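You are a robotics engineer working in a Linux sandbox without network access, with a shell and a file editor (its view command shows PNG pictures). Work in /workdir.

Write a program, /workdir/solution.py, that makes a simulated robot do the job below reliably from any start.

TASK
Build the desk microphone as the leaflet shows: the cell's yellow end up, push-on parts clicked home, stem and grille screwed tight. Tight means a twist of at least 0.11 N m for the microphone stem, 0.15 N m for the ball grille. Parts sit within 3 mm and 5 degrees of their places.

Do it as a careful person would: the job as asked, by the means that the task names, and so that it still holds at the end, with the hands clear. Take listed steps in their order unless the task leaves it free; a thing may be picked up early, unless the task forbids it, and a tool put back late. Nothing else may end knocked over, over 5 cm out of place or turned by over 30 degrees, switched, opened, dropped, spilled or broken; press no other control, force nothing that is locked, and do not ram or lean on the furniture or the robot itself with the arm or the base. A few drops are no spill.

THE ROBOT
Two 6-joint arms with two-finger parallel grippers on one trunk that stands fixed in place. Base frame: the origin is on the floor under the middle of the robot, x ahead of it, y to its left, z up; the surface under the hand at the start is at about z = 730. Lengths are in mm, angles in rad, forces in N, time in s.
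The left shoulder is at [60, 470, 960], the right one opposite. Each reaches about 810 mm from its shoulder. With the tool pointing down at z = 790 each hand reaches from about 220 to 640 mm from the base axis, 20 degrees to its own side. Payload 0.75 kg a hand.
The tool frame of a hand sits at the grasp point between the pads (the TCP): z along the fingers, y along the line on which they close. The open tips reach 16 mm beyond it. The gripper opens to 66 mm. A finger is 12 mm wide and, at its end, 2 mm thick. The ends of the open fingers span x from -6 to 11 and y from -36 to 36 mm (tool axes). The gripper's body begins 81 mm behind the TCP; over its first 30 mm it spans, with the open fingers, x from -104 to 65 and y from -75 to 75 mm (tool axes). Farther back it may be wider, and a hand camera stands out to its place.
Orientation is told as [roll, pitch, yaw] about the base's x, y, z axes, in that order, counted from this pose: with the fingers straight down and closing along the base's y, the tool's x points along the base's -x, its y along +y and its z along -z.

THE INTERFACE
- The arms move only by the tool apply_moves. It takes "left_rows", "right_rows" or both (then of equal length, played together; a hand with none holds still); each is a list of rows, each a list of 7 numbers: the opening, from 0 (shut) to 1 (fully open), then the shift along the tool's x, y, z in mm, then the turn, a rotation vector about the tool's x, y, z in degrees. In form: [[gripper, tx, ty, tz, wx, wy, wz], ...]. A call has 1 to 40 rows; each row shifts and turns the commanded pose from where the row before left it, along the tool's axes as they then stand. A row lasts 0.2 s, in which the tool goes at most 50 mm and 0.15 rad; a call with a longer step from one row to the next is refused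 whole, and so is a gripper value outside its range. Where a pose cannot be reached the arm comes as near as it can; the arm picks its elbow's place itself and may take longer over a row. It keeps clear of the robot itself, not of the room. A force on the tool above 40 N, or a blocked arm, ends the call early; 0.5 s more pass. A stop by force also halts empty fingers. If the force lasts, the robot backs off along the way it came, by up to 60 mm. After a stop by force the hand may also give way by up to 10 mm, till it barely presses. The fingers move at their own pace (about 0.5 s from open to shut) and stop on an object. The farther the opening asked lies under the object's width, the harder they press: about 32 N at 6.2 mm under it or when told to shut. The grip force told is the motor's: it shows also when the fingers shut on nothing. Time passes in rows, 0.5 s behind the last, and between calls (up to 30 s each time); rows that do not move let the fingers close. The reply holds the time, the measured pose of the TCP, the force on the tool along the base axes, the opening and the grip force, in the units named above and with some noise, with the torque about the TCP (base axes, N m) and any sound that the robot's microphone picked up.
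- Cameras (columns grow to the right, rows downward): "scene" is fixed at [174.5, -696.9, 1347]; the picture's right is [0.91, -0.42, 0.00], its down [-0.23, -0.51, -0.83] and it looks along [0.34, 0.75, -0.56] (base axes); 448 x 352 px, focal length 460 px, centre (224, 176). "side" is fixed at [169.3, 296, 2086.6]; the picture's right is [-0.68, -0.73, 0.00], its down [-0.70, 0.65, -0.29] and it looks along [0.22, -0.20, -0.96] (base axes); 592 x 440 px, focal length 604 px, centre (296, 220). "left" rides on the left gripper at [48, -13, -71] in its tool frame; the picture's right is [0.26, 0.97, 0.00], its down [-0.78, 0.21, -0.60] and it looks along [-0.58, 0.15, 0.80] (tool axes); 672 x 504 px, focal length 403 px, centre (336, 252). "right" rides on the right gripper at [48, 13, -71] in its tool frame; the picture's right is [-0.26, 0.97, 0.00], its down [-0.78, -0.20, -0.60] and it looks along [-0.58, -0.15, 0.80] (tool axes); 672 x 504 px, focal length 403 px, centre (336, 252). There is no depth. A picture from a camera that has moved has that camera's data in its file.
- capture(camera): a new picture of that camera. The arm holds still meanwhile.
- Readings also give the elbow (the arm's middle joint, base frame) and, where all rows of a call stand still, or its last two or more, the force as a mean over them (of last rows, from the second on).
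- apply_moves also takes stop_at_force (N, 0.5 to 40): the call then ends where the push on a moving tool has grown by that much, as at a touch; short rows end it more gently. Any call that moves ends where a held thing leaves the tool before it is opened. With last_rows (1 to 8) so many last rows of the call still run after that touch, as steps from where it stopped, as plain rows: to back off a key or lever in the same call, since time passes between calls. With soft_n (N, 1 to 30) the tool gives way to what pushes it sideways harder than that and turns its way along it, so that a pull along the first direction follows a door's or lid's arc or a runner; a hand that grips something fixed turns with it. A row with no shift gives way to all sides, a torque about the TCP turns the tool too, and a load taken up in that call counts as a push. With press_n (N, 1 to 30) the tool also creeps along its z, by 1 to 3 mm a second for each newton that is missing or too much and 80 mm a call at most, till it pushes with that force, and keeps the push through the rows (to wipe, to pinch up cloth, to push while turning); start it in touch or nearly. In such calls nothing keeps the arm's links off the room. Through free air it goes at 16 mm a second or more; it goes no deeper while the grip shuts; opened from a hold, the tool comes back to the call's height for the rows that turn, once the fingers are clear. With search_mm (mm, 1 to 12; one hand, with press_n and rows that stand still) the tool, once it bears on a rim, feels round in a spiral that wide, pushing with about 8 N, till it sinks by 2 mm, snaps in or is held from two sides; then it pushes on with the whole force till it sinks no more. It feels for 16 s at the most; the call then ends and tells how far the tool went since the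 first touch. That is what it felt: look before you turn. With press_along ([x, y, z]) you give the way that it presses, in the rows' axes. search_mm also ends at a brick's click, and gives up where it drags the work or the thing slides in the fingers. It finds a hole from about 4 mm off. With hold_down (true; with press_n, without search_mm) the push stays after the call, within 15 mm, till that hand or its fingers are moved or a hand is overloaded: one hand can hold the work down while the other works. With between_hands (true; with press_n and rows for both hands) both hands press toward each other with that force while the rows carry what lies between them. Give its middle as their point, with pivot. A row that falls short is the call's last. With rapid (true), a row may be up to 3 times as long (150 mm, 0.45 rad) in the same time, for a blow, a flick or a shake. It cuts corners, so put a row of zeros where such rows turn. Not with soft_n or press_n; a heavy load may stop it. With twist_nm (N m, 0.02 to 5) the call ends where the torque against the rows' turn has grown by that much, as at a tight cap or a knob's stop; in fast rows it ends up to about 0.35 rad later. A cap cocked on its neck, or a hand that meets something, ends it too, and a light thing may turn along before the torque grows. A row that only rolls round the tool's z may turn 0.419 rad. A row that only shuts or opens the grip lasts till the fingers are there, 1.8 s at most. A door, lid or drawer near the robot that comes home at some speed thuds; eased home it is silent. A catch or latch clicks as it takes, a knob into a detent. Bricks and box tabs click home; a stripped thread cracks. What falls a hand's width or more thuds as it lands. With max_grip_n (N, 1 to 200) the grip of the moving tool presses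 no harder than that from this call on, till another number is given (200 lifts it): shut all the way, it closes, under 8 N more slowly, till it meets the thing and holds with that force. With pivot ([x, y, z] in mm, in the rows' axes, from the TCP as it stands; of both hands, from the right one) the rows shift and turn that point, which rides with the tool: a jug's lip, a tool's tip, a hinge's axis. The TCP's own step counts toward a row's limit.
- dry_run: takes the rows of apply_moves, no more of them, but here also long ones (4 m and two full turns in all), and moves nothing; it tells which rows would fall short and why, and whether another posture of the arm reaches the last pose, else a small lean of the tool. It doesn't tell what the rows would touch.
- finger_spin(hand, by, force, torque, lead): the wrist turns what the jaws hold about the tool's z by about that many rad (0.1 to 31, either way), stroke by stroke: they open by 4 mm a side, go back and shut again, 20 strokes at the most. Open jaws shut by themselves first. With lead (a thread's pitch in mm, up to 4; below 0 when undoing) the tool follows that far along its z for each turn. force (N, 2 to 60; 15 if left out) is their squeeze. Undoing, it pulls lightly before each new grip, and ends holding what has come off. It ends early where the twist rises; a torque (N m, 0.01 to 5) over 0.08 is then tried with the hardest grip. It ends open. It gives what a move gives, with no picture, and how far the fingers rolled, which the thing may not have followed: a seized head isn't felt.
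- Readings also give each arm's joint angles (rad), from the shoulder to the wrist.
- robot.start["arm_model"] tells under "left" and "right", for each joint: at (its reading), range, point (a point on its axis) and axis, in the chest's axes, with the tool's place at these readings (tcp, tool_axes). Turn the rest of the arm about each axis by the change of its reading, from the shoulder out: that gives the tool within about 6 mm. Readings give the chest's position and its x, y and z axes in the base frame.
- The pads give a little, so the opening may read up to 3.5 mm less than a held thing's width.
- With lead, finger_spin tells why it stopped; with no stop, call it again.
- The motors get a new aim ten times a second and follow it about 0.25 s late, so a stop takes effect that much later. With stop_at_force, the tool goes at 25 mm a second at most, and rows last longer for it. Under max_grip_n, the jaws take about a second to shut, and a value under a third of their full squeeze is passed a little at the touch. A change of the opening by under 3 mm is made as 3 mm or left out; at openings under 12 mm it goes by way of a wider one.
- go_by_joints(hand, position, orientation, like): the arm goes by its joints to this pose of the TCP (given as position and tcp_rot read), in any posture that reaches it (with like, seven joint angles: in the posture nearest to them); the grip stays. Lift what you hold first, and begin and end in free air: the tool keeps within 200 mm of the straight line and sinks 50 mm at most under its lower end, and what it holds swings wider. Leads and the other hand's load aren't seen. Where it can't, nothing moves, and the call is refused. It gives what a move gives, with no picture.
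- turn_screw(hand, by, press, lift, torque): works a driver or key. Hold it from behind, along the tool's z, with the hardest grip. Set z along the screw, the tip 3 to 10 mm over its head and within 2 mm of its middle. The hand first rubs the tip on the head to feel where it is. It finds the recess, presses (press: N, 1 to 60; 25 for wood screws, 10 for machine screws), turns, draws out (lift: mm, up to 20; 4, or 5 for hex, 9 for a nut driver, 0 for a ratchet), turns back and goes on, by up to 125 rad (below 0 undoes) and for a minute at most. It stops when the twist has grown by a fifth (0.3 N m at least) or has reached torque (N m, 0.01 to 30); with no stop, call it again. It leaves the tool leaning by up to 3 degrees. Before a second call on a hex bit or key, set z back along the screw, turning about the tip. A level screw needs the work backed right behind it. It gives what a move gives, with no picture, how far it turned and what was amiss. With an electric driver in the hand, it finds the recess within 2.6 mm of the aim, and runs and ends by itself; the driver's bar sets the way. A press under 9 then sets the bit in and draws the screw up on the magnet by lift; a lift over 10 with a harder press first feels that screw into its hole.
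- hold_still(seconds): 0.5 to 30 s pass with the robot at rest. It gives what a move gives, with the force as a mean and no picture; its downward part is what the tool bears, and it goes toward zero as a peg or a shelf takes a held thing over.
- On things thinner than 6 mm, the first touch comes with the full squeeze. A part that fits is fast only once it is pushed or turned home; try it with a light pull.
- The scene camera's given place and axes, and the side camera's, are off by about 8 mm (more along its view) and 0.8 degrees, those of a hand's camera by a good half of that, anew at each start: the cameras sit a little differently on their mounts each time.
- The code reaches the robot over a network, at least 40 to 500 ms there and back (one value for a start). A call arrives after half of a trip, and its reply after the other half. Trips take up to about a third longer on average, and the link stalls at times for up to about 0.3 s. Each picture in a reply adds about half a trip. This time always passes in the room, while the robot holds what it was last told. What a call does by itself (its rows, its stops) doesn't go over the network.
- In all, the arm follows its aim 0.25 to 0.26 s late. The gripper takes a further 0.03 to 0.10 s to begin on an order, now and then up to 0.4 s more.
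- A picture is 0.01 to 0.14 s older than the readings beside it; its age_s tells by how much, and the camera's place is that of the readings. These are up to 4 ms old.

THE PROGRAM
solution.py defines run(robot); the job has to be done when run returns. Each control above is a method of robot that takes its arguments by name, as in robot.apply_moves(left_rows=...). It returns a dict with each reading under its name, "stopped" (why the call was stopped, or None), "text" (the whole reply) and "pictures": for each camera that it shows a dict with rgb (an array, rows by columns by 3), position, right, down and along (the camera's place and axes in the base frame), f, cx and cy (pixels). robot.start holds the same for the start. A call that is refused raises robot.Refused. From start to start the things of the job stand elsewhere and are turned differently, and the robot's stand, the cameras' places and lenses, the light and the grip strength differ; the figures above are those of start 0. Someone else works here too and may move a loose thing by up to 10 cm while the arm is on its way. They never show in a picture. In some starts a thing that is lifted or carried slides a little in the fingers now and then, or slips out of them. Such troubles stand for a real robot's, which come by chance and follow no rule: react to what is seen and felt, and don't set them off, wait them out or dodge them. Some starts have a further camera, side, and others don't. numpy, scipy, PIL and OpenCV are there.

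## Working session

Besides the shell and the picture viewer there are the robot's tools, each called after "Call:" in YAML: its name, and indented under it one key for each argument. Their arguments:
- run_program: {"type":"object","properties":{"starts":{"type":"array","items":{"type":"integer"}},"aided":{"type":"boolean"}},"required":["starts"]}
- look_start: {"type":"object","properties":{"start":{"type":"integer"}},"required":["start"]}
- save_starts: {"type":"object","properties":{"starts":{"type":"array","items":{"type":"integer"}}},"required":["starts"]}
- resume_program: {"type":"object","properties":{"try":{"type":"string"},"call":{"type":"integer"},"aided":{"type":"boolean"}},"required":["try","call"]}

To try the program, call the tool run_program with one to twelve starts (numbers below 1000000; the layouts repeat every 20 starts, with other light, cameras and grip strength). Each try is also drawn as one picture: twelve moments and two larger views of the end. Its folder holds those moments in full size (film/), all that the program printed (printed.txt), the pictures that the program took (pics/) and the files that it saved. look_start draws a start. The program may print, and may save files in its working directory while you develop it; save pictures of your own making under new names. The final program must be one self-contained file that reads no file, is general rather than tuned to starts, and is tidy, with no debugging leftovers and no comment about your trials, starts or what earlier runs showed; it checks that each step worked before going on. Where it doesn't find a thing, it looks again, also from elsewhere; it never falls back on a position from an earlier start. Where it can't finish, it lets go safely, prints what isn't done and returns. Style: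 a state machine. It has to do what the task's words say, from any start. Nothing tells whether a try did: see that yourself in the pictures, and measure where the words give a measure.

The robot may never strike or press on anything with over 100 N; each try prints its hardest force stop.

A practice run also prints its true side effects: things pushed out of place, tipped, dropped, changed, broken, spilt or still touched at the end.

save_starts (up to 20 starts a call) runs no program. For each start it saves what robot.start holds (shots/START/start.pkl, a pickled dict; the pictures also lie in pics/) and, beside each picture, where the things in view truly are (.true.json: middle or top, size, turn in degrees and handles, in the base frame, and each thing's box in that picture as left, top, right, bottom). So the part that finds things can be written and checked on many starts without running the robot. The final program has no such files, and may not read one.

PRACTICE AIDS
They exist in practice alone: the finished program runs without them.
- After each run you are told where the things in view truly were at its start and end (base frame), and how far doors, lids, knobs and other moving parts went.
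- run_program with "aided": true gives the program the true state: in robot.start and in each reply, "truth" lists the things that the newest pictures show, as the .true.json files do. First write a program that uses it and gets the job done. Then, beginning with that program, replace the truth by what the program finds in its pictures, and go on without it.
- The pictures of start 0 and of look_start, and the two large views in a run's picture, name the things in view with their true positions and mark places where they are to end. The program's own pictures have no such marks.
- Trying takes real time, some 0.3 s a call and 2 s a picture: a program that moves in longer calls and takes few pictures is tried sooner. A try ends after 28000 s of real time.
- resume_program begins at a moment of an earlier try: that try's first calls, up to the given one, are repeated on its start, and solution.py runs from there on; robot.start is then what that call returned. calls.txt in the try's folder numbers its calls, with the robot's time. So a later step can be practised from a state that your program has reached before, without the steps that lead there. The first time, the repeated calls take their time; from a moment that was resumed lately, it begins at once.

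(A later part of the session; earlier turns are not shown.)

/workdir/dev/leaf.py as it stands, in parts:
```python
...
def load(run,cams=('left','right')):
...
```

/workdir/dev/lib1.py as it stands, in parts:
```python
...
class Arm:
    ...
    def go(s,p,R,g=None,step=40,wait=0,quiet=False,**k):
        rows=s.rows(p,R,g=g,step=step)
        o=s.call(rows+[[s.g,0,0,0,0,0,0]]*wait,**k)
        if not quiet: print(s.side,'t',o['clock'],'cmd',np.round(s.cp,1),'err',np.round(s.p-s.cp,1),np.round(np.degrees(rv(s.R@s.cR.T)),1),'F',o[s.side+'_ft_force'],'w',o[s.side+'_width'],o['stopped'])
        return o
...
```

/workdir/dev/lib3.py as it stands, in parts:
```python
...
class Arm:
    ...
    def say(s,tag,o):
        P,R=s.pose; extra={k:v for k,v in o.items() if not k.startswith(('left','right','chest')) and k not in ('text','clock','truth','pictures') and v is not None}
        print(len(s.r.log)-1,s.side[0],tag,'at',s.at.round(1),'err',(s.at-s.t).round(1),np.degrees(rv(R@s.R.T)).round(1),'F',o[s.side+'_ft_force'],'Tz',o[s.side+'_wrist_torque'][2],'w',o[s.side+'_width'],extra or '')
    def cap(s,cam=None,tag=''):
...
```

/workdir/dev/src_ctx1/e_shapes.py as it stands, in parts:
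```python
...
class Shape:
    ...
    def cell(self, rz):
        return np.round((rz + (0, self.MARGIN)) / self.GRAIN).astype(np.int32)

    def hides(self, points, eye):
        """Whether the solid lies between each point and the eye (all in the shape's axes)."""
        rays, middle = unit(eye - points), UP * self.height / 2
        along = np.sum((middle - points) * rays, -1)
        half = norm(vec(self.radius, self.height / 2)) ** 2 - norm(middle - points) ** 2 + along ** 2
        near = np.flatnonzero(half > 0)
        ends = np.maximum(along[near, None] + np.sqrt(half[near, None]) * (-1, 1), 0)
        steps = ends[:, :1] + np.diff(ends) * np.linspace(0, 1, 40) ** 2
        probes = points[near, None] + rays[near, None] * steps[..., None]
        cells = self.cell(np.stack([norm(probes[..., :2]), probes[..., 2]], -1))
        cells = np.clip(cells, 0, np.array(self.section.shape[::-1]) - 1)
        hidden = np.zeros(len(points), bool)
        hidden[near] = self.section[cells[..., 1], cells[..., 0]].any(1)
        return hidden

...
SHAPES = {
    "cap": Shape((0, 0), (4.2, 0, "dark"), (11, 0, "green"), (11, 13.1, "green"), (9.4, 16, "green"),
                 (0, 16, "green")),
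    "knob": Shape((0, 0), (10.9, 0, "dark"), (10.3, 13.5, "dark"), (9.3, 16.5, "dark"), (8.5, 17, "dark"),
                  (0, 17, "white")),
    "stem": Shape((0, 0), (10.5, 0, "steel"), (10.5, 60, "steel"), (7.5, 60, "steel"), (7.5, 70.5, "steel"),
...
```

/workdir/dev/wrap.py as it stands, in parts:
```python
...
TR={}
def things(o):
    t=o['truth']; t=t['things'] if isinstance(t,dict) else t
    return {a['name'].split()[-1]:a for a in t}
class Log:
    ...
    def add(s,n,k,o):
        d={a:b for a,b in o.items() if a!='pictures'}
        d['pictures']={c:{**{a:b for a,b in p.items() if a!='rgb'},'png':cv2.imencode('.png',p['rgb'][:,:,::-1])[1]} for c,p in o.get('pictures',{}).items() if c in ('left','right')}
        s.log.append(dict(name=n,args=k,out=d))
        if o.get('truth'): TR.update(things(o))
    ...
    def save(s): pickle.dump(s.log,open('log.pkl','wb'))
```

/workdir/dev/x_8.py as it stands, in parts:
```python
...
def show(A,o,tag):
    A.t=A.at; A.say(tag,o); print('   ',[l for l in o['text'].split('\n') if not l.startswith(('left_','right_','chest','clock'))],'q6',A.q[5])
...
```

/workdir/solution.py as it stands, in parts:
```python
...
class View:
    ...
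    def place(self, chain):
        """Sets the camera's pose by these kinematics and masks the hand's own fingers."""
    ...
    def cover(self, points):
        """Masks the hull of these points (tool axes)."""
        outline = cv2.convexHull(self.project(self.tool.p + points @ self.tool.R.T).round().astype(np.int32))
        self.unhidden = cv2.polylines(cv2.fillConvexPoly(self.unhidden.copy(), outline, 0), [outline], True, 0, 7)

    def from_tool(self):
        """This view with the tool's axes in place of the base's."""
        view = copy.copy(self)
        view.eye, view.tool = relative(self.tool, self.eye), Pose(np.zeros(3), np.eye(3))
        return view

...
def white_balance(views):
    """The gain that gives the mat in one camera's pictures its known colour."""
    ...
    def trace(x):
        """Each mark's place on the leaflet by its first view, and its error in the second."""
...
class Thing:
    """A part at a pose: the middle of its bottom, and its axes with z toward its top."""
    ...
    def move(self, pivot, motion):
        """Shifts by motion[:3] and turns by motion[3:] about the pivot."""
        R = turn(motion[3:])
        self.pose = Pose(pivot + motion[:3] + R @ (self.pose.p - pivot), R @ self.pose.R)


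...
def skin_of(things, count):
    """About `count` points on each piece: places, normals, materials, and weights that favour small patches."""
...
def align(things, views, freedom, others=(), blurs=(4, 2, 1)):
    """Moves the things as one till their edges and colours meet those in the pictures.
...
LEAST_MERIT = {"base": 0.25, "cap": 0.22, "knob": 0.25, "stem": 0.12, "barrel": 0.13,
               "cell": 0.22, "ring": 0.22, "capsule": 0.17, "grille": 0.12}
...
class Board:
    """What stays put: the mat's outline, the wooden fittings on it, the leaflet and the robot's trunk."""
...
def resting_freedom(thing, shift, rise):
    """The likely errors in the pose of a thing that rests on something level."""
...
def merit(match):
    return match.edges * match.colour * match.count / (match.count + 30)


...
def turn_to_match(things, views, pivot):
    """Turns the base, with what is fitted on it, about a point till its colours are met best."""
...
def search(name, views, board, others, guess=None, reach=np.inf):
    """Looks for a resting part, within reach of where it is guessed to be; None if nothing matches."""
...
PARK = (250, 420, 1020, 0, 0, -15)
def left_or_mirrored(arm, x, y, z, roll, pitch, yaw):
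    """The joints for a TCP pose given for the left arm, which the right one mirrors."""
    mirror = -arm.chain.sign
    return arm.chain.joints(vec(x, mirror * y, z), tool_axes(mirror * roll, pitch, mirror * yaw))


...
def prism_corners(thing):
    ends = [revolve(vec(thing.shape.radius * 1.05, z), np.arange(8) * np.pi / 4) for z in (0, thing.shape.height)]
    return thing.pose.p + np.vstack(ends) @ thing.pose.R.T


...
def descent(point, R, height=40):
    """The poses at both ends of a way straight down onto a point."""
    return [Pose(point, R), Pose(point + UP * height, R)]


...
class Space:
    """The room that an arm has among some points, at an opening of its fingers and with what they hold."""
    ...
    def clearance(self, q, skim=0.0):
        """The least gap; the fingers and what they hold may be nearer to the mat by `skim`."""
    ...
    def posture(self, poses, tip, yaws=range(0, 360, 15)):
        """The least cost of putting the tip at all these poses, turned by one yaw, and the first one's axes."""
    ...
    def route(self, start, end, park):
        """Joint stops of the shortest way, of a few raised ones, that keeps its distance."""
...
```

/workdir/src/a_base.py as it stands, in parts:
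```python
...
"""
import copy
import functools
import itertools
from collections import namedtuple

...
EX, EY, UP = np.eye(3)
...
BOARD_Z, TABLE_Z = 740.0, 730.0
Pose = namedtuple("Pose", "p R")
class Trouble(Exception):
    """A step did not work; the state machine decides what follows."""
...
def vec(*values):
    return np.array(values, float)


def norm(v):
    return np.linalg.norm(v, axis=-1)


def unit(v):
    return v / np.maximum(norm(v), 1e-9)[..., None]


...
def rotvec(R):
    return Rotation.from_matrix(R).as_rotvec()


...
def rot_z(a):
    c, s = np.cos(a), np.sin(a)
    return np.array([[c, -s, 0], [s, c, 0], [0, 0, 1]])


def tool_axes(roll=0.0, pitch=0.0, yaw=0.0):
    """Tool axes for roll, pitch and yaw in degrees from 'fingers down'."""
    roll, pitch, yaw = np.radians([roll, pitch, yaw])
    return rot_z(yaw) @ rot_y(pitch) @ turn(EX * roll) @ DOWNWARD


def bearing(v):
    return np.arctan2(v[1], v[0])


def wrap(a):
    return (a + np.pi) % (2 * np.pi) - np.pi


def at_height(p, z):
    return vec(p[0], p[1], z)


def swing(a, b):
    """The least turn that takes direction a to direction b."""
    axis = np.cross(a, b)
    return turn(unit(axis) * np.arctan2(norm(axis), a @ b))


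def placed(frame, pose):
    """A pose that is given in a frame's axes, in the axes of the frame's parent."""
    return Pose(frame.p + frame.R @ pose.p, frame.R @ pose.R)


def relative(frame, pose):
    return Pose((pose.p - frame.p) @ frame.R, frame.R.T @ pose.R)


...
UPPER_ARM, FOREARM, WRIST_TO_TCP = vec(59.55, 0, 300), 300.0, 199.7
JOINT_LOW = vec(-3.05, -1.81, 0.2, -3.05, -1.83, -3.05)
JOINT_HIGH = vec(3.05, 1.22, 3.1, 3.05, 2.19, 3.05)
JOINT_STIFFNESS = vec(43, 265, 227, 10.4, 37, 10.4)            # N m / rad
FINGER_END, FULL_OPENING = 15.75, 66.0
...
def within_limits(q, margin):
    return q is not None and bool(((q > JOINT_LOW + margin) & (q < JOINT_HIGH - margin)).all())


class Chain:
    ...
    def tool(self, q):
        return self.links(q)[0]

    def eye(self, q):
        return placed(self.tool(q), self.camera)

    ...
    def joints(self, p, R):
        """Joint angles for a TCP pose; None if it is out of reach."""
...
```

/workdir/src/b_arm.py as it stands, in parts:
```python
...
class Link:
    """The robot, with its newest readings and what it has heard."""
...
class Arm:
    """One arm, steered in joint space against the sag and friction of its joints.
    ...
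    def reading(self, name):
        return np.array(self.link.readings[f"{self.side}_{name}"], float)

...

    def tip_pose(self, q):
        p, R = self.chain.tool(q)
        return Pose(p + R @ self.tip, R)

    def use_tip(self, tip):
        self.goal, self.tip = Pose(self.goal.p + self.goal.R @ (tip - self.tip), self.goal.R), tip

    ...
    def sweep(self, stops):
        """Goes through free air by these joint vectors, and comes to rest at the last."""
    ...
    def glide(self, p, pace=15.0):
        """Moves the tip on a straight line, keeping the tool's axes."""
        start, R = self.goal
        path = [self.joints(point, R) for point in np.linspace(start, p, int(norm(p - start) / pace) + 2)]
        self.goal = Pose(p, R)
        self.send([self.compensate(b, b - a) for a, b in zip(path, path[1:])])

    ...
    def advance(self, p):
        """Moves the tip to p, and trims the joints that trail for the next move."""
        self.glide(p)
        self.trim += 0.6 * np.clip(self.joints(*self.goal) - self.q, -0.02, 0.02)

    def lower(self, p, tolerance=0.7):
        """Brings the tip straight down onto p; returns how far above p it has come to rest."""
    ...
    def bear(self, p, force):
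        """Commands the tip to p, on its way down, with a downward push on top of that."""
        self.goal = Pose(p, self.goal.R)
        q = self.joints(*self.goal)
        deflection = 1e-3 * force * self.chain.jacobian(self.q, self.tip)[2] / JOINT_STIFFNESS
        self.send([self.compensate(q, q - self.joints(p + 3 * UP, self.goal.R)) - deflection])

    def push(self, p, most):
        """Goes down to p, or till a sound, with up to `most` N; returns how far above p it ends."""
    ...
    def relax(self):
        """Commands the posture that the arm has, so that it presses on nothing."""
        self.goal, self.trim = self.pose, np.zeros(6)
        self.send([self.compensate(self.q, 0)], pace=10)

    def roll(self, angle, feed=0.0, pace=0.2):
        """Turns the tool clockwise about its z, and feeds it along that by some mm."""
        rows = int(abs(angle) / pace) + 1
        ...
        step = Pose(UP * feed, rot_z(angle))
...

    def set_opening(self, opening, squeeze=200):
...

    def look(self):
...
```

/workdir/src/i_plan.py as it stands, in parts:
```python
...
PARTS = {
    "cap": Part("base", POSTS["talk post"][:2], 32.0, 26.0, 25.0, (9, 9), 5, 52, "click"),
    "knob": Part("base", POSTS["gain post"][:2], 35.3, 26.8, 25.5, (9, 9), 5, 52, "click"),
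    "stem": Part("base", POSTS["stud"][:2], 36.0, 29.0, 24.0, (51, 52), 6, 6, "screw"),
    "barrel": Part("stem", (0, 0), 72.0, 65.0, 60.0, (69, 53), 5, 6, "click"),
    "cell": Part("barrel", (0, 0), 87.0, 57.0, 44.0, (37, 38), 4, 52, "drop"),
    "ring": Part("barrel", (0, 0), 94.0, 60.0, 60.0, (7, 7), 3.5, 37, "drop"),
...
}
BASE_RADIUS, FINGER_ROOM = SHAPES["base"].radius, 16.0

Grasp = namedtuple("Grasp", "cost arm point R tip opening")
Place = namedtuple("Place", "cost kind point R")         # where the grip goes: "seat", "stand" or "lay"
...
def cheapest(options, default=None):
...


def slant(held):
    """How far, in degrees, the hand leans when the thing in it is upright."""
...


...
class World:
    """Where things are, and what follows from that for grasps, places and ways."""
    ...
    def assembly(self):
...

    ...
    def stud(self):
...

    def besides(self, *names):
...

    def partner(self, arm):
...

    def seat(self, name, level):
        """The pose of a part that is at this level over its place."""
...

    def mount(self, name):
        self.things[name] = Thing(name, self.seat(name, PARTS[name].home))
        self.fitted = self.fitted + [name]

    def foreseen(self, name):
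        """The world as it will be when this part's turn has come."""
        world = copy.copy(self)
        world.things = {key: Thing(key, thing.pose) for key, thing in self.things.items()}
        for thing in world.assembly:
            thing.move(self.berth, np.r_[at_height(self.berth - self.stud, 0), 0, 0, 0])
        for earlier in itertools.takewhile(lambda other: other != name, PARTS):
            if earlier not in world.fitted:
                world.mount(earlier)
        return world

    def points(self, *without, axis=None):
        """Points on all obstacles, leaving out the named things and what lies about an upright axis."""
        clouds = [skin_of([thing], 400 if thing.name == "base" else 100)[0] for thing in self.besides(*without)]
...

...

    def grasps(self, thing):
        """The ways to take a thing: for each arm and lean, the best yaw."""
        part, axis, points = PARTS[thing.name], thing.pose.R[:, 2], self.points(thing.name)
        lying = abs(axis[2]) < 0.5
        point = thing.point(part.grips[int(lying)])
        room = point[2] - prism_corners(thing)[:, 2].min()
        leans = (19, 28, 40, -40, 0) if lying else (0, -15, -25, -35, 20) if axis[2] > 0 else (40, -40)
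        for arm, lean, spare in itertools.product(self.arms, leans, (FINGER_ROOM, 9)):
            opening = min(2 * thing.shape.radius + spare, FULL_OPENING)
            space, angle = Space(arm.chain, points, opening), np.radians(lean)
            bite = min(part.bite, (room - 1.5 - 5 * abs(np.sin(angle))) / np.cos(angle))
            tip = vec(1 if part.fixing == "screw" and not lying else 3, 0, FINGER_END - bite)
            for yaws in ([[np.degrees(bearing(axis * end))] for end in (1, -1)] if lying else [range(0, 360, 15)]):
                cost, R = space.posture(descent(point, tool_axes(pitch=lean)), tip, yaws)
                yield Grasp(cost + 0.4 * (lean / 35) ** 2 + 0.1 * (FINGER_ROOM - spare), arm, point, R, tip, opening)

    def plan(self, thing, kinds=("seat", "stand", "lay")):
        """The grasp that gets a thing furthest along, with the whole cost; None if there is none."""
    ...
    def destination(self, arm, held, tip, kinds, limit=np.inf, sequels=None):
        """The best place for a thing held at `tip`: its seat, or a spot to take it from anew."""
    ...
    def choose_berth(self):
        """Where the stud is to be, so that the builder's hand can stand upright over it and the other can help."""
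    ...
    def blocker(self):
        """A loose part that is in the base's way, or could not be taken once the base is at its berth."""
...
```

```bash
cd /workdir; sed -i 's/87.0, 57.0, 44.0/87.0, 58.0, 44.0/; s/vec(1 if part.fixing/vec(0.5 if part.fixing/' src/i_plan.py
cat > src/j_hands.py <<'EOF'


# ------------------------------------------------------------------ skills

THREAD_TURN, THREAD_PITCH, STROKE = 6 * np.pi, 1.5, 2.8
EMPTY_SIGHT = vec(-18, 38, 100)          # where an empty hand has a thing to look at it (tool axes)


class Hands:
    """What the states are made of: going, looking, taking hold and letting go."""

    def __init__(self, world):
        self.world = world

    def travel(self, arm, q):
        if np.abs(q - arm.q).max() > 0.02:
            arm.sweep(self.world.space(arm).route(arm.q, q, left_or_mirrored(arm, *PARK)))

    def park(self, arm):
        if np.abs(left_or_mirrored(arm, *PARK) - arm.q).max() > 0.1:
            self.travel(arm, left_or_mirrored(arm, *PARK))

    def inspect(self, arm, target, R, sight=EMPTY_SIGHT):
        """Views of a point from two sides: with the point at `sight` in the tool, and at its mirror image."""
        space, views = self.world.space(arm), []
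        inward = unit(at_height(arm.chain.shoulder - target, 0))
        for side in (1, -1):
            for share, lift, pull in itertools.product((1, 0.5, 0), (0, 25, 60), (0, 30, 60)):
                q = arm.chain.joints(target + lift * UP + pull * inward - R @ (sight * (1, side * share, 1)), R)
                if within_limits(q, 0.05) and q[2] > 0.45 and q[4] > 0.12 and space.clearance(q) > 14:
                    self.travel(arm, q)
                    views.append(arm.look())
                    break
        if not views:
            raise Trouble(f"the {arm.side} hand cannot get to where it should look")
        return views

    def find_assembly(self, views, carrier):
        """Corrects the pose of the base, and the lean of what stands on the stem, by these views."""
        world, names = self.world, self.world.fitted
        world.straighten()
        loose = world.besides(*names)
        match = align(world.assembly, views, resting_freedom(world.things["base"], 3, 2), loose)
        if carrier != "base":
            upper = world.assembly[names.index(carrier):]
            lever = upper[0].middle - world.stud
            freedom = np.vstack([np.eye(3, 6), *(0.015 * np.r_[np.cross(axis, lever), axis] for axis in (EX, EY))])
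            match = align(upper, views, freedom, world.besides(*(thing.name for thing in upper)), (3, 1.5, 1))
        if merit(match) < 0.8 * LEAST_MERIT[carrier]:
            raise Trouble(f"the {carrier} is not where it was")

    def watch_held(self, arm, views, play):
        """Corrects the pose of the held thing in the hand, which may be off by `play` or have slid."""
        def fit(freedom, blurs):
            thing = Thing(arm.held.name, arm.held.pose)
            match = align([thing], [view.from_tool() for view in views], freedom, (), blurs)
            return match.edges + 0.7 * match.colour, match, thing

        lever = arm.held.middle - arm.tip
        firm = fit(np.diag([play, play, 0.4, 0.01, 0.012, 0.01]), (2, 1))
        slid = fit(np.array([[*(views[0].tool.R[2] * 5), 0, 0, 0], [1.5, 0, 0, 0, 0, 0], [0, play, 0, 0, 0, 0],
                             [0, 0, 0, 0.01, 0, 0], 0.1 * np.r_[np.cross(EY, lever), EY]]), (6, 3, 1.5, 1))
        _, match, arm.held = slid if slid[0] > firm[0] + 0.08 else firm
        if merit(match) < 0.5 * LEAST_MERIT[arm.held.name]:
            raise Trouble(f"the {arm.held.name} does not sit in the hand as it should")
        for view in views:
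            view.cover(skin_of([arm.held], 200)[0])

    def come_down(self, arm, point, R, height, tolerance=0.7):
        """Goes to this height over a point, and from there down onto it."""
        self.travel(arm, arm.joints(point + UP * height, R))
        arm.goal = Pose(point + UP * height, R)
        if arm.lower(point, tolerance) > 2.5:
            raise Trouble(f"the {arm.side} hand met something on its way down")

    def shut_on(self, arm, name, least, most, squeeze=200):
        arm.set_opening(0, squeeze)
        if not least - 5 < arm.width < most + 2:
            raise Trouble(f"the {arm.side} hand has not got hold of the {name}")

    def take(self, arm, thing, grasp):
        """Shuts the fingers on a thing as the grasp says."""
        arm.use_tip(grasp.tip)
        arm.set_opening(grasp.opening)
        self.come_down(arm, grasp.point, grasp.R, prism_corners(thing)[:, 2].max() - grasp.point[2] + 28, 1.0)
        width = thing.shape.width((grasp.point - thing.pose.p) @ thing.pose.R[:, 2])
        self.shut_on(arm, thing.name, width, 2 * thing.shape.radius)

    def let_go(self, arm, top):
        """Opens the fingers and lifts them over this level."""
        arm.relax()
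        arm.held = None
        arm.set_opening(arm.width + FINGER_ROOM + 2)
        ends = arm.chain.tool(arm.q)
        arm.glide(arm.goal.p + UP * max(top + 25 - (ends.p + ends.R[:, 2] * FINGER_END)[2], 25), pace=12)

    def hold_barrel(self, arm):
        """Takes the barrel from the side, low enough for the other hand to turn over it."""
        world, tip = self.world, vec(2, 0, 2)
        point = world.things["barrel"].point(32)
        space = Space(arm.chain, world.points(axis=point), FULL_OPENING)
        cost, R = space.posture([Pose(point, tool_axes(pitch=-82))], tip, range(0, 360, 10))
        if cost == np.inf:
            raise Trouble(f"the {arm.side} hand cannot get at the barrel")
        arm.set_opening(FULL_OPENING)
        self.find_assembly(self.inspect(arm, point, R, vec(-5, 25, 85)), "barrel")
        point = world.things["barrel"].point(32)
        arm.use_tip(tip)
        self.travel(arm, arm.joints(point - 55 * R[:, 2], R))
        for distance in (40, 28, 18, 10, 5, 2, 0):
            arm.advance(point - distance * R[:, 2])
        self.shut_on(arm, "barrel", 31, 32, squeeze=22)
        arm.relax()

    def leave_barrel(self, arm):
        arm.set_opening(FULL_OPENING)
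        arm.relax()
        arm.glide(arm.goal.p - 65 * arm.goal.R[:, 2], pace=12)

    def turn_tight(self, arm, thing, turned, twist):
        """Turns a part down its thread, stroke by stroke, till the wrist reads this twist; yields each step."""
        arm.use_tip(vec(0.5, 0, arm.tip[2]))
        point, tight = at_height(thing.pose.p, arm.pose.p[2]), 0
        arm.bear(at_height(point, arm.goal.p[2]), 3)
        while tight < 3:
            ahead = THREAD_TURN - 0.5 - turned
            if ahead < -3 * np.pi:
                raise Trouble(f"the {thing.name} does not come tight")
            room = STROKE - arm.chain.sign * arm.aim[5]
            if room < 0.05 or ahead < 0.1 and room < 0.4 and not tight:
                self.take_anew(arm, thing, point)
                continue
            angle = 0.015 if tight else min(room, max(min(ahead, 1.5), 0.04 if ahead > -1.2 else 0.2))
            arm.roll(angle, angle * THREAD_PITCH / (2 * np.pi))
            point[2] -= angle * THREAD_PITCH / (2 * np.pi)
            turned += angle
            tight = tight + 1 if arm.reading("wrist_torque")[2] > twist else 0
            yield angle

    def take_anew(self, arm, thing, point):
        """Lets a screwed part go, turns the wrist back, and takes the part again at this point."""
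        width, (_, R) = arm.width, arm.goal
        arm.set_opening(width + FINGER_ROOM)
        arm.glide(at_height(point, arm.goal.p[2] + 7))
        arm.roll(-STROKE - arm.chain.sign * arm.aim[5], pace=0.4)
        arm.lower(point, 1.0)
        self.shut_on(arm, thing.name, width, width + 2)
EOF
cat > src/k_job.py <<'EOF'


# ----------------------------------------------------------- state machine

# Poses of the left TCP (x, y, z, and roll, pitch, yaw in degrees); the right hand mirrors them.
CALIBRATION_POSES = ((380, 320, 1060, -25, -50, -15), (280, 270, 880, -25, -30, -20), (400, 80, 880, -5, -35, -55),
                     (400, 60, 1040, -35, 5, -25), (360, 220, 960, 40, 0, -75), (270, 220, 870, 20, -30, -45),
                     (270, 180, 980, 15, -50, -55), (400, 50, 1040, -10, -50, 20))
SURVEY_POSES = ((310, 60, 1030, 0, 20, 0), (350, 230, 1060, 0, 20, -80), (320, 180, 1050, 0, 20, -20),
                (320, 390, 1040, 0, 20, -10), (300, 500, 1030, 0, 20, -20))
POSE_CHANGES = ((0, 0, 0, 0, 0, 0), (60, -40, -30, 0, 5, 25), (-30, 30, 0, 0, 12, -30), (90, 20, -50, 0, 0, 0))
SEARCH_ORDER = ("barrel", "grille", "stem", "ring", "cap", "cell", "capsule", "knob")
TWIST_READING = {"stem": 0.24, "grille": 0.29}          # N m: the twist asked for, the wrist's friction and a margin
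FIRM_PUSH, GRIPPED_PUSH, LEADING_PUSH = 32, 14, 6
MOST_TROUBLES = 9


class Job:
    """Each state is a method that returns the next state, or None when there is no more to do."""

    def __init__(self, robot):
        self.link = Link(robot)
        self.arms = [Arm(self.link, side) for side in ("left", "right")]
        self.world = self.hands = self.arm = self.name = self.place = self.trouble = None
        self.views, self.done, self.kinds = [], [], ()
        self.troubles, self.visits = Counter(), Counter()
        self.turned, self.fast = 0.0, False

    def run(self, state):
        while state:
            try:
                self.visits[state.__name__, self.name] += 1
                if self.visits[state.__name__, self.name] > 2 * MOST_TROUBLES:
                    return self.give_up(f"the {self.name} takes too many tries")
                state = state()
            except Trouble as trouble:
                self.troubles[len(self.done)] += 1
                if self.troubles[len(self.done)] > MOST_TROUBLES:
                    return self.give_up(trouble)
                state = self.recover if self.world else self.calibrate

    def use(self, arm):
        """Gives the work to one arm, and takes the other out of its way."""
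        self.hands.park(self.world.partner(arm))
        self.arm = arm
        return arm

    def calibrate(self):
        """Looks at the leaflet and the mat from set postures, high over everything."""
        for arm in self.arms:
            arm.set_opening(FULL_OPENING)
            arm.sweep([left_or_mirrored(arm, *PARK)])
        views = {"leaflet": [], "mat": []}
        for arm in self.arms:
            for subject, poses in (("leaflet", CALIBRATION_POSES), ("mat", SURVEY_POSES)):
                for pose in poses:
                    arm.sweep([left_or_mirrored(arm, *np.add(pose, UP.repeat(1).tolist() + [0] * 3))])
                    views[subject].append(arm.look())
            arm.sweep([left_or_mirrored(arm, *PARK)])
        chains, leaflet = calibrate(views["leaflet"])
        self.views = views["mat"] + views["leaflet"]
        for arm in self.arms:
            own = [view for view in self.views if view.side == arm.side]
            arm.chain, arm.gain = chains[arm.side], white_balance(own)
            for view in own:
                view.gain = arm.gain
                view.place(arm.chain)
        self.world = World(self.arms, Board(self.views, leaflet))
        self.hands = Hands(self.world)
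        return self.identify

    def survey(self):
        """Looks over the whole mat again, each time from other places."""
        change = POSE_CHANGES[sum(self.troubles.values()) % len(POSE_CHANGES)]
        self.views = []
        for arm in self.arms:
            self.use(arm).set_opening(FULL_OPENING)
            for pose in SURVEY_POSES:
                q = left_or_mirrored(arm, *np.add(pose, change))
                if within_limits(q, 0.05) and self.world.space(arm).clearance(q) > 25:
                    self.hands.travel(arm, q)
                    self.views.append(arm.look())
        return self.identify

    def identify(self):
        """Finds the base and all loose parts in the newest views of the mat."""
        world, views, before = self.world, self.views, self.world.things
        self.views = []
        base = search("base", views, world.board, [], before.get("base"))
        if base is None:
            raise Trouble("the base was not found")
        world.things = {"base": base}
        world.straighten()
        if len(world.fitted) > 1:
            turn_to_match(world.assembly, views, base.middle)
            align(world.assembly, views, resting_freedom(base, 2, 2))
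        for name in SEARCH_ORDER:
            if name not in world.fitted and (thing := search(name, views, world.board, world.besides(), before.get(name))):
                world.things[name] = thing
        missing = [name for name in PARTS if name not in world.things]
        if missing and sum(self.troubles.values()) < 2:
            raise Trouble(f"the {missing[0]} was not found")
        return self.choose

    def choose(self):
        """Decides what comes next: clearing the base's way, drawing it up, or the next part."""
        world = self.world
        if "stem" in world.fitted:
            world.berth = world.stud
        elif world.berth is None:
            world.choose_berth()
        if norm((world.berth - world.stud)[:2]) > 22:
            self.name, self.kinds = world.blocker(), ("stand", "lay")
            return self.fetch if self.name else self.drag
        if len(self.done) == len(PARTS):
            return self.finish
        self.name, self.kinds = list(PARTS)[len(self.done)], ("seat", "stand", "lay")
        if self.name not in world.things:
            raise Trouble(f"the {self.name} was not found")
        return self.check if self.name in world.fitted else self.fetch

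    def drag(self):
        """Draws the base to its berth by the stud."""
        world, hands, base = self.world, self.hands, self.world.things["base"]
        grasp = world.towing_grasp()
        arm = self.use(grasp.arm)
        arm.set_opening(FULL_OPENING)
        hands.find_assembly(hands.inspect(arm, world.stud, grasp.R), "base")
        start, goal = world.stud + 3 * UP, at_height(world.berth, world.stud[2] + 3)
        arm.use_tip(grasp.tip)
        arm.set_opening(grasp.opening)
        hands.come_down(arm, start, grasp.R, 35, 1.5)
        hands.shut_on(arm, "stud", 9, 10)
        way = unit(goal - start)
        for _ in range(25):
            here = arm.pose.p
            if (goal - here) @ way < 4:
                break
            error = start + way * min((here - start) @ way + 30, norm(goal - start)) - here
            arm.glide(arm.goal.p + error * (1, 1, 0.5) * min(1, 30 / norm(error)), pace=6)
        world.shift_assembly(arm.pose.p - start)
        hands.let_go(arm, world.stud[2] + 20)
        arm.set_opening(FULL_OPENING)
        views = hands.inspect(arm, base.middle, grasp.R, EMPTY_SIGHT + vec(-15, 0, 50))
        turn_to_match(world.assembly, views, world.stud)
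        hands.find_assembly(views, "base")
        return self.choose

    def fetch(self):
        """Looks at the part from close by and picks it up."""
        world, hands, name = self.world, self.hands, self.name
        guess = world.things[name]
        grasp = world.plan(guess, self.kinds)
        if grasp is None:
            raise Trouble(f"there is no way to take the {name}")
        arm = self.use(grasp.arm)
        arm.set_opening(FULL_OPENING)
        thing = search(name, hands.inspect(arm, guess.middle, grasp.R), world.board, world.besides(name), guess, 70)
        if thing is None:
            del world.things[name]
            raise Trouble(f"the {name} is not where it was seen")
        world.things[name], axis = thing, thing.pose.R[:, 2]
        if norm(thing.middle - guess.middle) > 10 or axis @ guess.pose.R[:, 2] < 0.97:
            return self.choose
        grip = (grasp.point - guess.pose.p) @ guess.pose.R[:, 2]
        yaw = bearing(axis) - bearing(guess.pose.R[:, 2]) if abs(axis[2]) < 0.5 else 0
        hands.take(arm, thing, grasp._replace(point=thing.point(grip), R=rot_z(yaw) @ grasp.R))
        held = Thing(name, relative(arm.chain.tool(arm.q), world.things.pop(name).pose))
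        point, axis = held.point(grip), held.pose.R[:, 2]
        held.move(point, np.r_[-point[1] * EY, rotvec(swing(axis, unit(axis * (1, 0, 1))))])
        arm.held = held
        hands.watch_held(arm, [arm.look()], 1.2)
        arm.glide(arm.goal.p + 40 * UP)
        return self.carry

    def carry(self):
        """Decides where the held part goes."""
        arm = self.arm
        if not arm.holds():
            raise Trouble(f"the {self.name} has left the hand")
        grip = PARTS[self.name].grips[0]
        arm.use_tip(arm.held.point((vec(3, 0, FINGER_END - PARTS[self.name].bite) - arm.held.pose.p) @ arm.held.pose.R[:, 2]))
        self.place = self.world.destination(arm, arm.held, arm.tip, self.kinds)
        if self.place.kind is None:
            raise Trouble(f"there is no place for the {self.name}")
        return self.offer if self.place.kind == "seat" else self.set_down

    def set_down(self):
        """Stands or lays the held part on a free spot, to be taken from there in a better way."""
        world, hands, arm, (_, kind, point, R) = self.world, self.hands, self.arm, self.place
        wanted = R @ arm.held.pose.R[:, 2]
        hands.travel(arm, arm.joints(point + 40 * UP, R))
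        hands.watch_held(arm, [arm.look()], 0.4)
        R = swing(R @ arm.held.pose.R[:, 2], wanted) @ R
        depth = -np.min((skin_of([arm.held], 400)[0] - arm.tip) @ R[2])
        point = at_height(point, BOARD_Z + depth)
        hands.come_down(arm, point + 7 * UP, R, 30, 4.0)
        arm.push(point - 8 * UP, 4)
        thing = Thing(self.name, placed(arm.chain.tool(arm.q), arm.held.pose))
        resting = UP if kind == "stand" else unit(at_height(wanted, 0))
        thing.move(thing.middle, np.r_[0, 0, 0, rotvec(swing(thing.pose.R[:, 2], resting))])
        world.things[self.name] = thing
        hands.let_go(arm, prism_corners(thing)[:, 2].max())
        return self.choose

    def offer(self):
        """Leads the held part onto its place, and pushes it as far home as the grip allows."""
        world, hands, arm, name, part = self.world, self.hands, self.arm, self.name, PARTS[self.name]
        sight = vec(8, 32, max(arm.held.pose.p[2], FINGER_END) + 45)
        views = hands.inspect(arm, world.seat(name, part.meets).p, self.place.R, sight)
        hands.watch_held(arm, views, 0.4)
        hands.find_assembly(views, part.carrier)
        R, grip = swing(self.place.R @ arm.held.pose.R[:, 2], UP) @ self.place.R, arm.tip
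        mouth = world.seat(name, part.meets).p
        arm.use_tip(arm.held.pose.p)
        hands.come_down(arm, mouth + 2 * UP, R, 24)
        self.turned, self.fast = 0.0, False
        if arm.push(mouth - UP * (part.meets - part.rests), LEADING_PUSH) > 2.5:
            arm.relax()
            arm.glide(at_height(arm.goal.p, mouth[2] + 25))
            return self.carry
        if part.fixing == "click" or name == "ring":
            most = FIRM_PUSH if name == "barrel" else LEADING_PUSH if name == "ring" else GRIPPED_PUSH
            arm.push(mouth - UP * (part.meets - part.home + 4), most)
            self.fast = "snap" in self.link.heard
        arm.use_tip(grip)
        arm.held = None
        world.mount(name)
        if name == "stem":
            return self.screw
        hands.let_go(arm, world.things[name].point(SHAPES[name].height)[2] + part.rests - part.home)
        return self.screw if part.fixing == "screw" else self.check

    def press(self):
        """Clicks the part home with the finger ends: on its top, or on the barrel's shoulder."""
        world, hands, arm, name = self.world, self.hands, self.arm, self.name
        shoulder = name == "barrel"
        point = world.things[name].point(61 if shoulder else SHAPES[name].height)
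        grasp = world.reach([point], vec(3, 0, FINGER_END), 40 if shoulder else 0, [arm])
        arm.use_tip(grasp.tip)
        arm.set_opening(grasp.opening)
        hands.come_down(arm, point + 4 * UP, grasp.R, 55 if shoulder else 24)
        arm.set_opening(0)
        arm.push(point - 7 * UP, FIRM_PUSH)
        self.fast = "snap" in self.link.heard
        hands.let_go(arm, world.things[name].point(SHAPES[name].height)[2])
        return self.check

    def screw(self):
        """Screws the part tight.  The other hand keeps the barrel from turning with the grille."""
        world, hands, name, part = self.world, self.hands, self.name, PARTS[self.name]
        thing, arm = world.things[name], self.arm
        holder = world.partner(world.builder) if part.carrier == "barrel" else None
        if holder:
            hands.hold_barrel(self.use(holder))
        if holder or arm.opening > 0:
            arm = self.arm = world.builder if holder else self.use(world.builder)
            grasp = world.reach([thing.point(part.grips[0])], vec(0.5, 0, FINGER_END - part.bite),
                                2 * thing.shape.radius + FINGER_ROOM, [arm], [0])
            arm.set_opening(FULL_OPENING)
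            views = hands.inspect(arm, thing.point(part.grips[0]), grasp.R)
            align([thing], views, np.eye(3, 6) * 4, world.besides(name))
            hands.take(arm, thing, grasp._replace(point=thing.point(part.grips[0])))
        for angle in hands.turn_tight(arm, thing, self.turned, TWIST_READING[name]):
            self.turned += angle
        self.fast = True
        if holder:
            hands.leave_barrel(holder)
            arm.push(at_height(world.stud, arm.pose.p[2] - 5), 12)
        else:
            arm.set_opening(arm.width + FINGER_ROOM)
        hands.let_go(arm, thing.point(thing.shape.height)[2])
        return self.check

    def check(self):
        """Looks whether the part is at its place, and sends it back to be pressed or screwed if need be."""
        world, hands, name, part = self.world, self.hands, self.name, PARTS[self.name]
        top = world.things[name].point(SHAPES[name].height)
        arm = self.use(self.arm)
        grasp = world.reach([top + 40 * UP], vec(3, 0, FINGER_END), FULL_OPENING, [arm])
        arm.set_opening(FULL_OPENING)
        views = hands.inspect(arm, top - 12 * UP, grasp.R)
        hands.find_assembly(views, "base" if name in ("cap", "knob") else "barrel" if part.carrier == "barrel" else name)
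        thing = Thing(name, world.things[name].pose)
        match = align([thing], views, np.diag([1.0, 1.0, 4.0, 0, 0, 0])[:3], world.besides(name))
        offset = thing.pose.p - world.things[name].pose.p
        if merit(match) < 0.7 * LEAST_MERIT[name] or norm(offset[:2]) > 3:
            world.unmount(name)
            raise Trouble(f"the {name} is not at its place")
        if offset[2] > 2.5 or not (self.fast or part.fixing == "drop"):
            return self.screw if part.fixing == "screw" else self.press
        self.done.append(name)
        return self.choose

    def recover(self):
        """Frees both hands; a part that is still held is put down, and then all is looked at anew."""
        for arm in self.arms:
            if not arm.holds():
                arm.held = None
                arm.set_opening(arm.width + FINGER_ROOM)
            arm.relax()
            if self.world.space(arm).clearance(arm.q) < 20:
                level = arm.pose.R[2, 2] > -0.25 and not arm.held
                arm.glide(arm.goal.p + (-65 * arm.goal.R[:, 2] if level else 60 * UP))
        if self.arm and self.arm.held:
            self.kinds = ("stand", "lay")
            return self.carry
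        return self.survey

    def finish(self):
        for arm in self.arms:
            self.hands.park(arm)
        print("The microphone is built.")

    def give_up(self, reason):
        for arm in self.arms:
            with contextlib.suppress(Trouble):
                if arm.holds():
                    arm.push(at_height(arm.pose.p, TABLE_Z), 4)
                arm.relax()
                arm.held = None
                arm.set_opening(FULL_OPENING)
                arm.glide(arm.goal.p + 60 * UP)
            with contextlib.suppress(Trouble):
                if self.hands:
                    self.hands.park(arm)
        print(f"Stopped because {reason}. Not done: {', '.join(name for name in PARTS if name not in self.done)}.")


def run(robot):
    job = Job(robot)
    job.run(job.calibrate)
EOF
python - <<'EOF'
p='/workdir/src/k_job.py'; s=open(p).read()
s=s.replace("*np.add(pose, UP.repeat(1).tolist() + [0] * 3))","*pose)")
s=s.replace('''        grip = PARTS[self.name].grips[0]
        arm.use_tip(arm.held.point((vec(3, 0, FINGER_END - PARTS[self.name].bite) - arm.held.pose.p) @ arm.held.pose.R[:, 2]))
''','''        pads = vec(3, 0, FINGER_END - PARTS[self.name].bite)
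        arm.use_tip(arm.held.point((pads - arm.held.pose.p) @ arm.held.pose.R[:, 2]))
''')
open(p,'w').write(s)
p='/workdir/src/a_base.py'; s=open(p).read()
s=s.replace('import copy\n','import contextlib\nimport copy\n').replace('import namedtuple','import Counter, namedtuple')
s=s.replace('''JOINT_LOW = vec(-3.05, -1.81, 0.2, -3.05, -1.83, -3.05)
JOINT_HIGH = vec(3.05, 1.22, 3.1, 3.05, 2.19, 3.05)''','''JOINT_LOW = vec(-3.05, -1.81, 0.2, -3.05, -1.83, -3.0)
JOINT_HIGH = vec(3.05, 1.22, 3.1, 3.05, 2.19, 3.0)''')
open(p,'w').write(s)
p='/workdir/src/b_arm.py'; s=open(p).read()
s=s.replace('''    def tip_pose(self, q):''','''    def holds(self):
        return self.held is not None and self.width > 6

    def tip_pose(self, q):''')
open(p,'w').write(s)
p='/workdir/src/e_shapes.py'; s=open(p).read()
s=s.replace('''    def hides(self''','''    def width(self, height):
        return 2 * self.GRAIN * (np.flatnonzero(self.section[self.cell(vec(0, height))[1]]).max() + 2)

    def hides(self''')
open(p,'w').write(s)
p='/workdir/src/i_plan.py'; s=open(p).read()
s=s.replace('''    def mount(self, name):
        self.things[name] = Thing(name, self.seat(name, PARTS[name].home))
        self.fitted = self.fitted + [name]
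''','''    def mount(self, name):
        self.things[name] = Thing(name, self.seat(name, PARTS[name].home))
        self.fitted = self.fitted + [name] * (name not in self.fitted)

    def unmount(self, name):
        del self.things[name]
        self.fitted = self.fitted[:-1]

    def straighten(self):
        """Puts all fitted parts exactly at their places on the base."""
        for name in self.fitted[1:]:
            self.mount(name)

    def shift_assembly(self, shift):
        for thing in self.assembly:
            thing.pose = Pose(thing.pose.p + at_height(shift, 0), thing.pose.R)
''')
s=s.replace('''        for thing in world.assembly:
            thing.move(self.berth, np.r_[at_height(self.berth - self.stud, 0), 0, 0, 0])
''','''        world.shift_assembly(self.berth - self.stud)
''')
s=s.replace('''    def grasps(self, thing):''','''    def reach(self, points, tip, opening, arms, leans=LEANS, without=()):
        """The best way for an empty hand to put its tip at all these points, with the same axes."""
        obstacles, options = self.points(*without, axis=points[0]), []
        for arm, lean in itertools.product(arms, leans):
            poses = [pose for point in points for pose in descent(point, tool_axes(pitch=lean), 25)]
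            cost, R = Space(arm.chain, obstacles, opening).posture(poses, tip)
            radial = abs(unit(points[-1] - points[0]) @ unit(at_height(points[0] - arm.chain.shoulder, 0)))
            options.append(Grasp(cost + 0.4 * (lean / 35) ** 2 - radial, arm, points[0], R, tip, opening))
        if cheapest(options) is None:
            raise Trouble("the work is out of the hand's reach")
        return cheapest(options)

    def grasps(self, thing):''')
s=s.replace('(0, -15, -25, -35, 20) if axis','LEANS if axis').replace('''BASE_RADIUS, FINGER_ROOM = SHAPES["base"].radius, 16.0
''','''BASE_RADIUS, FINGER_ROOM = SHAPES["base"].radius, 16.0
LEANS = (0, -15, -25, -35, 20)           # degrees of pitch; below 0 the camera's side is the lower one
''')
open(p,'w').write(s)
p='/workdir/src/k_job.py'; s=open(p).read()
s=s.replace('''        grasp = world.towing_grasp()
''','''        lane = np.linspace(world.stud, at_height(world.berth, world.stud[2]), 3) + 3 * UP
        grasp = world.reach(lane, vec(3, 0, FINGER_END), 30, self.arms, without=world.fitted)
''')
open(p,'w').write(s)
EOF
cat > dev/trace.py <<'EOF'


import pickle, time, traceback, io, os
np.set_printoptions(suppress=True,linewidth=220,precision=1)
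_G=globals()
class _P(pickle.Pickler):
    def persistent_id(s,o):
        if isinstance(o,type) and _G.get(o.__name__) is o: return ('g',o.__name__)
        if isinstance(o,Shape): return ('s',[k for k,v in SHAPES.items() if v is o][0])
        if type(o).__name__=='Log': return ('r',)
class _U(pickle.Unpickler):
    def persistent_load(s,i): return _G[i[1]] if i[0]=='g' else SHAPES[i[1]] if i[0]=='s' else s.robot
def loadsnap(blob,robot=None):
    u=_U(io.BytesIO(blob)); u.robot=robot; return u.load()
class DBG: f=None; r=None; job=None; snaps={}; depth=0
def dbg(*a):
    if DBG.f: print(f'{DBG.r.n():4d}','  '*DBG.depth+' '.join(str(x) for x in a),file=DBG.f,flush=True)
def _tr(n):
    t=TR.get(n); return '' if not t else f"true {np.array(t['centre'])} tilt {t.get('tilt')} yaw {t.get('yaw')}"
def _th(t): return 'None' if t is None else f"{t.name} {t.middle} ax {np.array2string(t.pose.R[:,2],precision=3)}"
def _wrap(owner,name,show,before=None):
    f=owner[name] if isinstance(owner,dict) else getattr(owner,name)
    @functools.wraps(f)
    def g(*a,**k):
        t=time.process_time(); b=before(*a,**k) if before else None
        o=f(*a,**k); s=show(o,b,*a,**k); t=time.process_time()-t
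        if s: dbg(s,f'({t:.1f}s)' if t>2 else '')
        return o
    if isinstance(owner,dict): owner[name]=g
    else: setattr(owner,name,g)
def _state(name):
    f=getattr(Job,name)
    @functools.wraps(f)
    def g(job):
        if not job.views:
            rd=job.link.readings; job.link.readings={k:v for k,v in rd.items() if k not in('pictures','truth')}
            b=io.BytesIO(); _P(b).dump(job); job.link.readings=rd; DBG.snaps.setdefault(DBG.r.n(),(name,b.getvalue()))
        DBG.depth=0; dbg('==',name,job.name or '',f"t={job.link.readings['clock']:.0f}"); DBG.depth=1
        if STOP and STOP(name,job): return None
        try: return f(job)
        except Trouble as e:
            dbg('!! TROUBLE',e,'@',' < '.join(f'{x.name}' for x in traceback.extract_tb(e.__traceback__)[::-1] if x.name!='g')); raise
    setattr(Job,name,g)
STOP=None; RESUME=None
def _F(a): return f"F{a.reading('ft_force')} w{a.width}"
def _mm(m): return f'e{m.edges:.2f} c{m.colour:.2f} n{m.count} m{merit(m):.2f}'
def install():
    for n in 'calibrate survey identify choose drag fetch carry set_down offer press screw check recover finish'.split():
        if hasattr(Job,n): _state(n)
    _wrap(Arm,'lower',lambda o,b,a,p,*r,**k:f'lower {a.side[0]} to {p} miss {a.pose.p-p} n{DBG.r.n()-b} trim {a.trim*1e3} {_F(a)}',lambda *a,**k:DBG.r.n())
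    _wrap(Arm,'push',lambda o,b,a,p,m,*r,**k:f'push {a.side[0]} {m}N miss {a.pose.p-p} n{DBG.r.n()-b} {a.link.heard} {_F(a)}',lambda *a,**k:DBG.r.n())
    _wrap(Arm,'roll',lambda o,b,a,an,*r,**k:f"roll {an:.2f} Tz {a.reading('wrist_torque')[2]:.2f} lag {a.chain.sign*(a.aim-a.q)[5]*1e3:.0f} at {a.pose.p} {_F(a)} {a.link.heard}")
    _wrap(Hands,'shut_on',lambda o,b,h,a,n,*r,**k:f"shut {a.side[0]} {n} at {a.pose.p} {_F(a)} grip {a.reading('grasp_force')}")
    _wrap(_G,'search',lambda o,b,n,*r,**k:f'search {_th(o) if o else n+" NONE"} {_mm(DBG.ms.get(id(o))) if o else max([merit(m) for m in DBG.ms.values()],default=0)} {_tr(n)}',lambda *a,**k:(setattr(DBG,'quiet',1),setattr(DBG,'ms',{})))
    def al(o,b,things,views,fr,*r,**k):
        DBG.ms[id(things[0])]=o; DBG.keep.append(things[0]); DBG.keep=DBG.keep[-30:]
        if any(x.name=='search' for x in traceback.extract_stack(limit=8)): return
        t=things[0]; hand=not views[0].tool.p.any(); d=''
        if hand and t.name in TR and DBG.job.arm: d=f"true {(np.array(TR[t.name]['centre'])-DBG.job.arm.chain.tool(views[-1].q).p)@DBG.job.arm.chain.tool(views[-1].q).R}"
        return f"align{'(hand)' if hand else ''} x{len(things)} {_th(t)} moved {t.middle-b} {_mm(o)} {d if hand else _tr(t.name)}"
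    DBG.ms={}; DBG.keep=[]
    _wrap(_G,'align',al,lambda things,*a,**k:things[0].middle)
    _wrap(World,'choose_berth',lambda o,b,w:f'berth {w.berth} from {w.stud}')
    def pl(o,b,w,t,kinds=None):
        if w is DBG.job.world: return f'plan {t.name} '+(f'{o.arm.side} cost {o.cost:.1f} lean {np.degrees(np.arccos(min(1,-o.R[2,2]))):.0f} open {o.opening:.0f} q {np.array2string(o.arm.chain.joints(o.point-o.R@o.tip,o.R),precision=2)}' if o else 'NONE')
    _wrap(World,'plan',pl)
    _wrap(World,'destination',lambda o,b,w,a,h,t,k,*r:None if r else f'dest {o.kind} {o.point} cost {o.cost:.1f} slant {slant(h):.0f}')
    _wrap(Space,'route',lambda o,b,*a:f'route {len(o)} stops' if len(o)>3 else None)
    _wrap(Link,'call',lambda o,b,l,c,**k:(f"{c} STOPPED {o['stopped']}" if o.get('stopped') else f"heard {o['heard']}" if o.get('heard') and o['heard']!='snap' else f"SHORT {o['text'][:200]}" if 'short' in o.get('text','') else None))
def run(robot):
    r=Log(robot); DBG.r=r; DBG.f=open('dbg.txt','w'); DBG.snaps={}; r.base=0; r.n=lambda: len(r.log)-1+r.base
    install()
    try:
        if RESUME:
            snaps=pickle.load(open(f'/workdir/runs/{RESUME[0]}/snaps.pkl','rb')); name,blob=snaps[RESUME[1]]; r.base=RESUME[1]
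            DBG.snaps={k:v for k,v in snaps.items() if k<=RESUME[1]}
            job=DBG.job=loadsnap(blob,r); job.run(getattr(job,RESUME[2] if len(RESUME)>2 else name))
        else:
            job=DBG.job=Job(r); job.run(job.calibrate)
        if TR:
            for cam in ('left','scene'): r.capture(camera=cam)
            DBG.depth=0
            for n in ['base',*PARTS]: dbg('END',n,_tr(n))
    except Exception:
        dbg(traceback.format_exc()); raise
    finally:
        r.save(); pickle.dump(DBG.snaps,open('snaps.pkl','wb'))
EOF
cat > dev/mk.sh <<'EOF'
#!/bin/bash
# usage: mk.sh [extra python line ...]
cd /workdir; cat src/*.py dev/wrap.py dev/trace.py > solution.py
for l in "$@"; do echo "$l" >> solution.py; done
python -m pyflakes solution.py 2>/dev/null | head; python -c "import ast;ast.parse(open('solution.py').read())"
EOF
chmod +x dev/mk.sh; dev/mk.sh; python -c "
exec(open('/workdir/solution.py').read()); install(); print([(n,SHAPES[n].width(PARTS[n].grips[0]),SHAPES[n].width(PARTS[n].grips[1])) for n in PARTS])"; head -5 runs/027_start12/calls.txt; tail -2 runs/027_start12/calls.txt
```

```text
[('cap', np.float64(22.0), np.float64(22.0)), ('knob', np.float64(21.0), np.float64(21.0)), ('stem', np.float64(21.0), np.float64(21.0)), ('barrel', np.float64(25.0), np.float64(31.5)), ('cell', np.float64(14.0), np.float64(14.0)), ('ring', np.float64(35.0), np.float64(35.0)), ('capsule', np.float64(24.0), np.float64(24.0)), ('grille', np.float64(49.5), np.float64(49.5))]
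1 0.9 s go_by_joints
2 4.6 s apply_moves
3 5.7 s go_by_joints
4 9.1 s apply_moves
5 14.3 s apply_moves
42 91.6 s apply_moves
43 91.9 s dry_run
```

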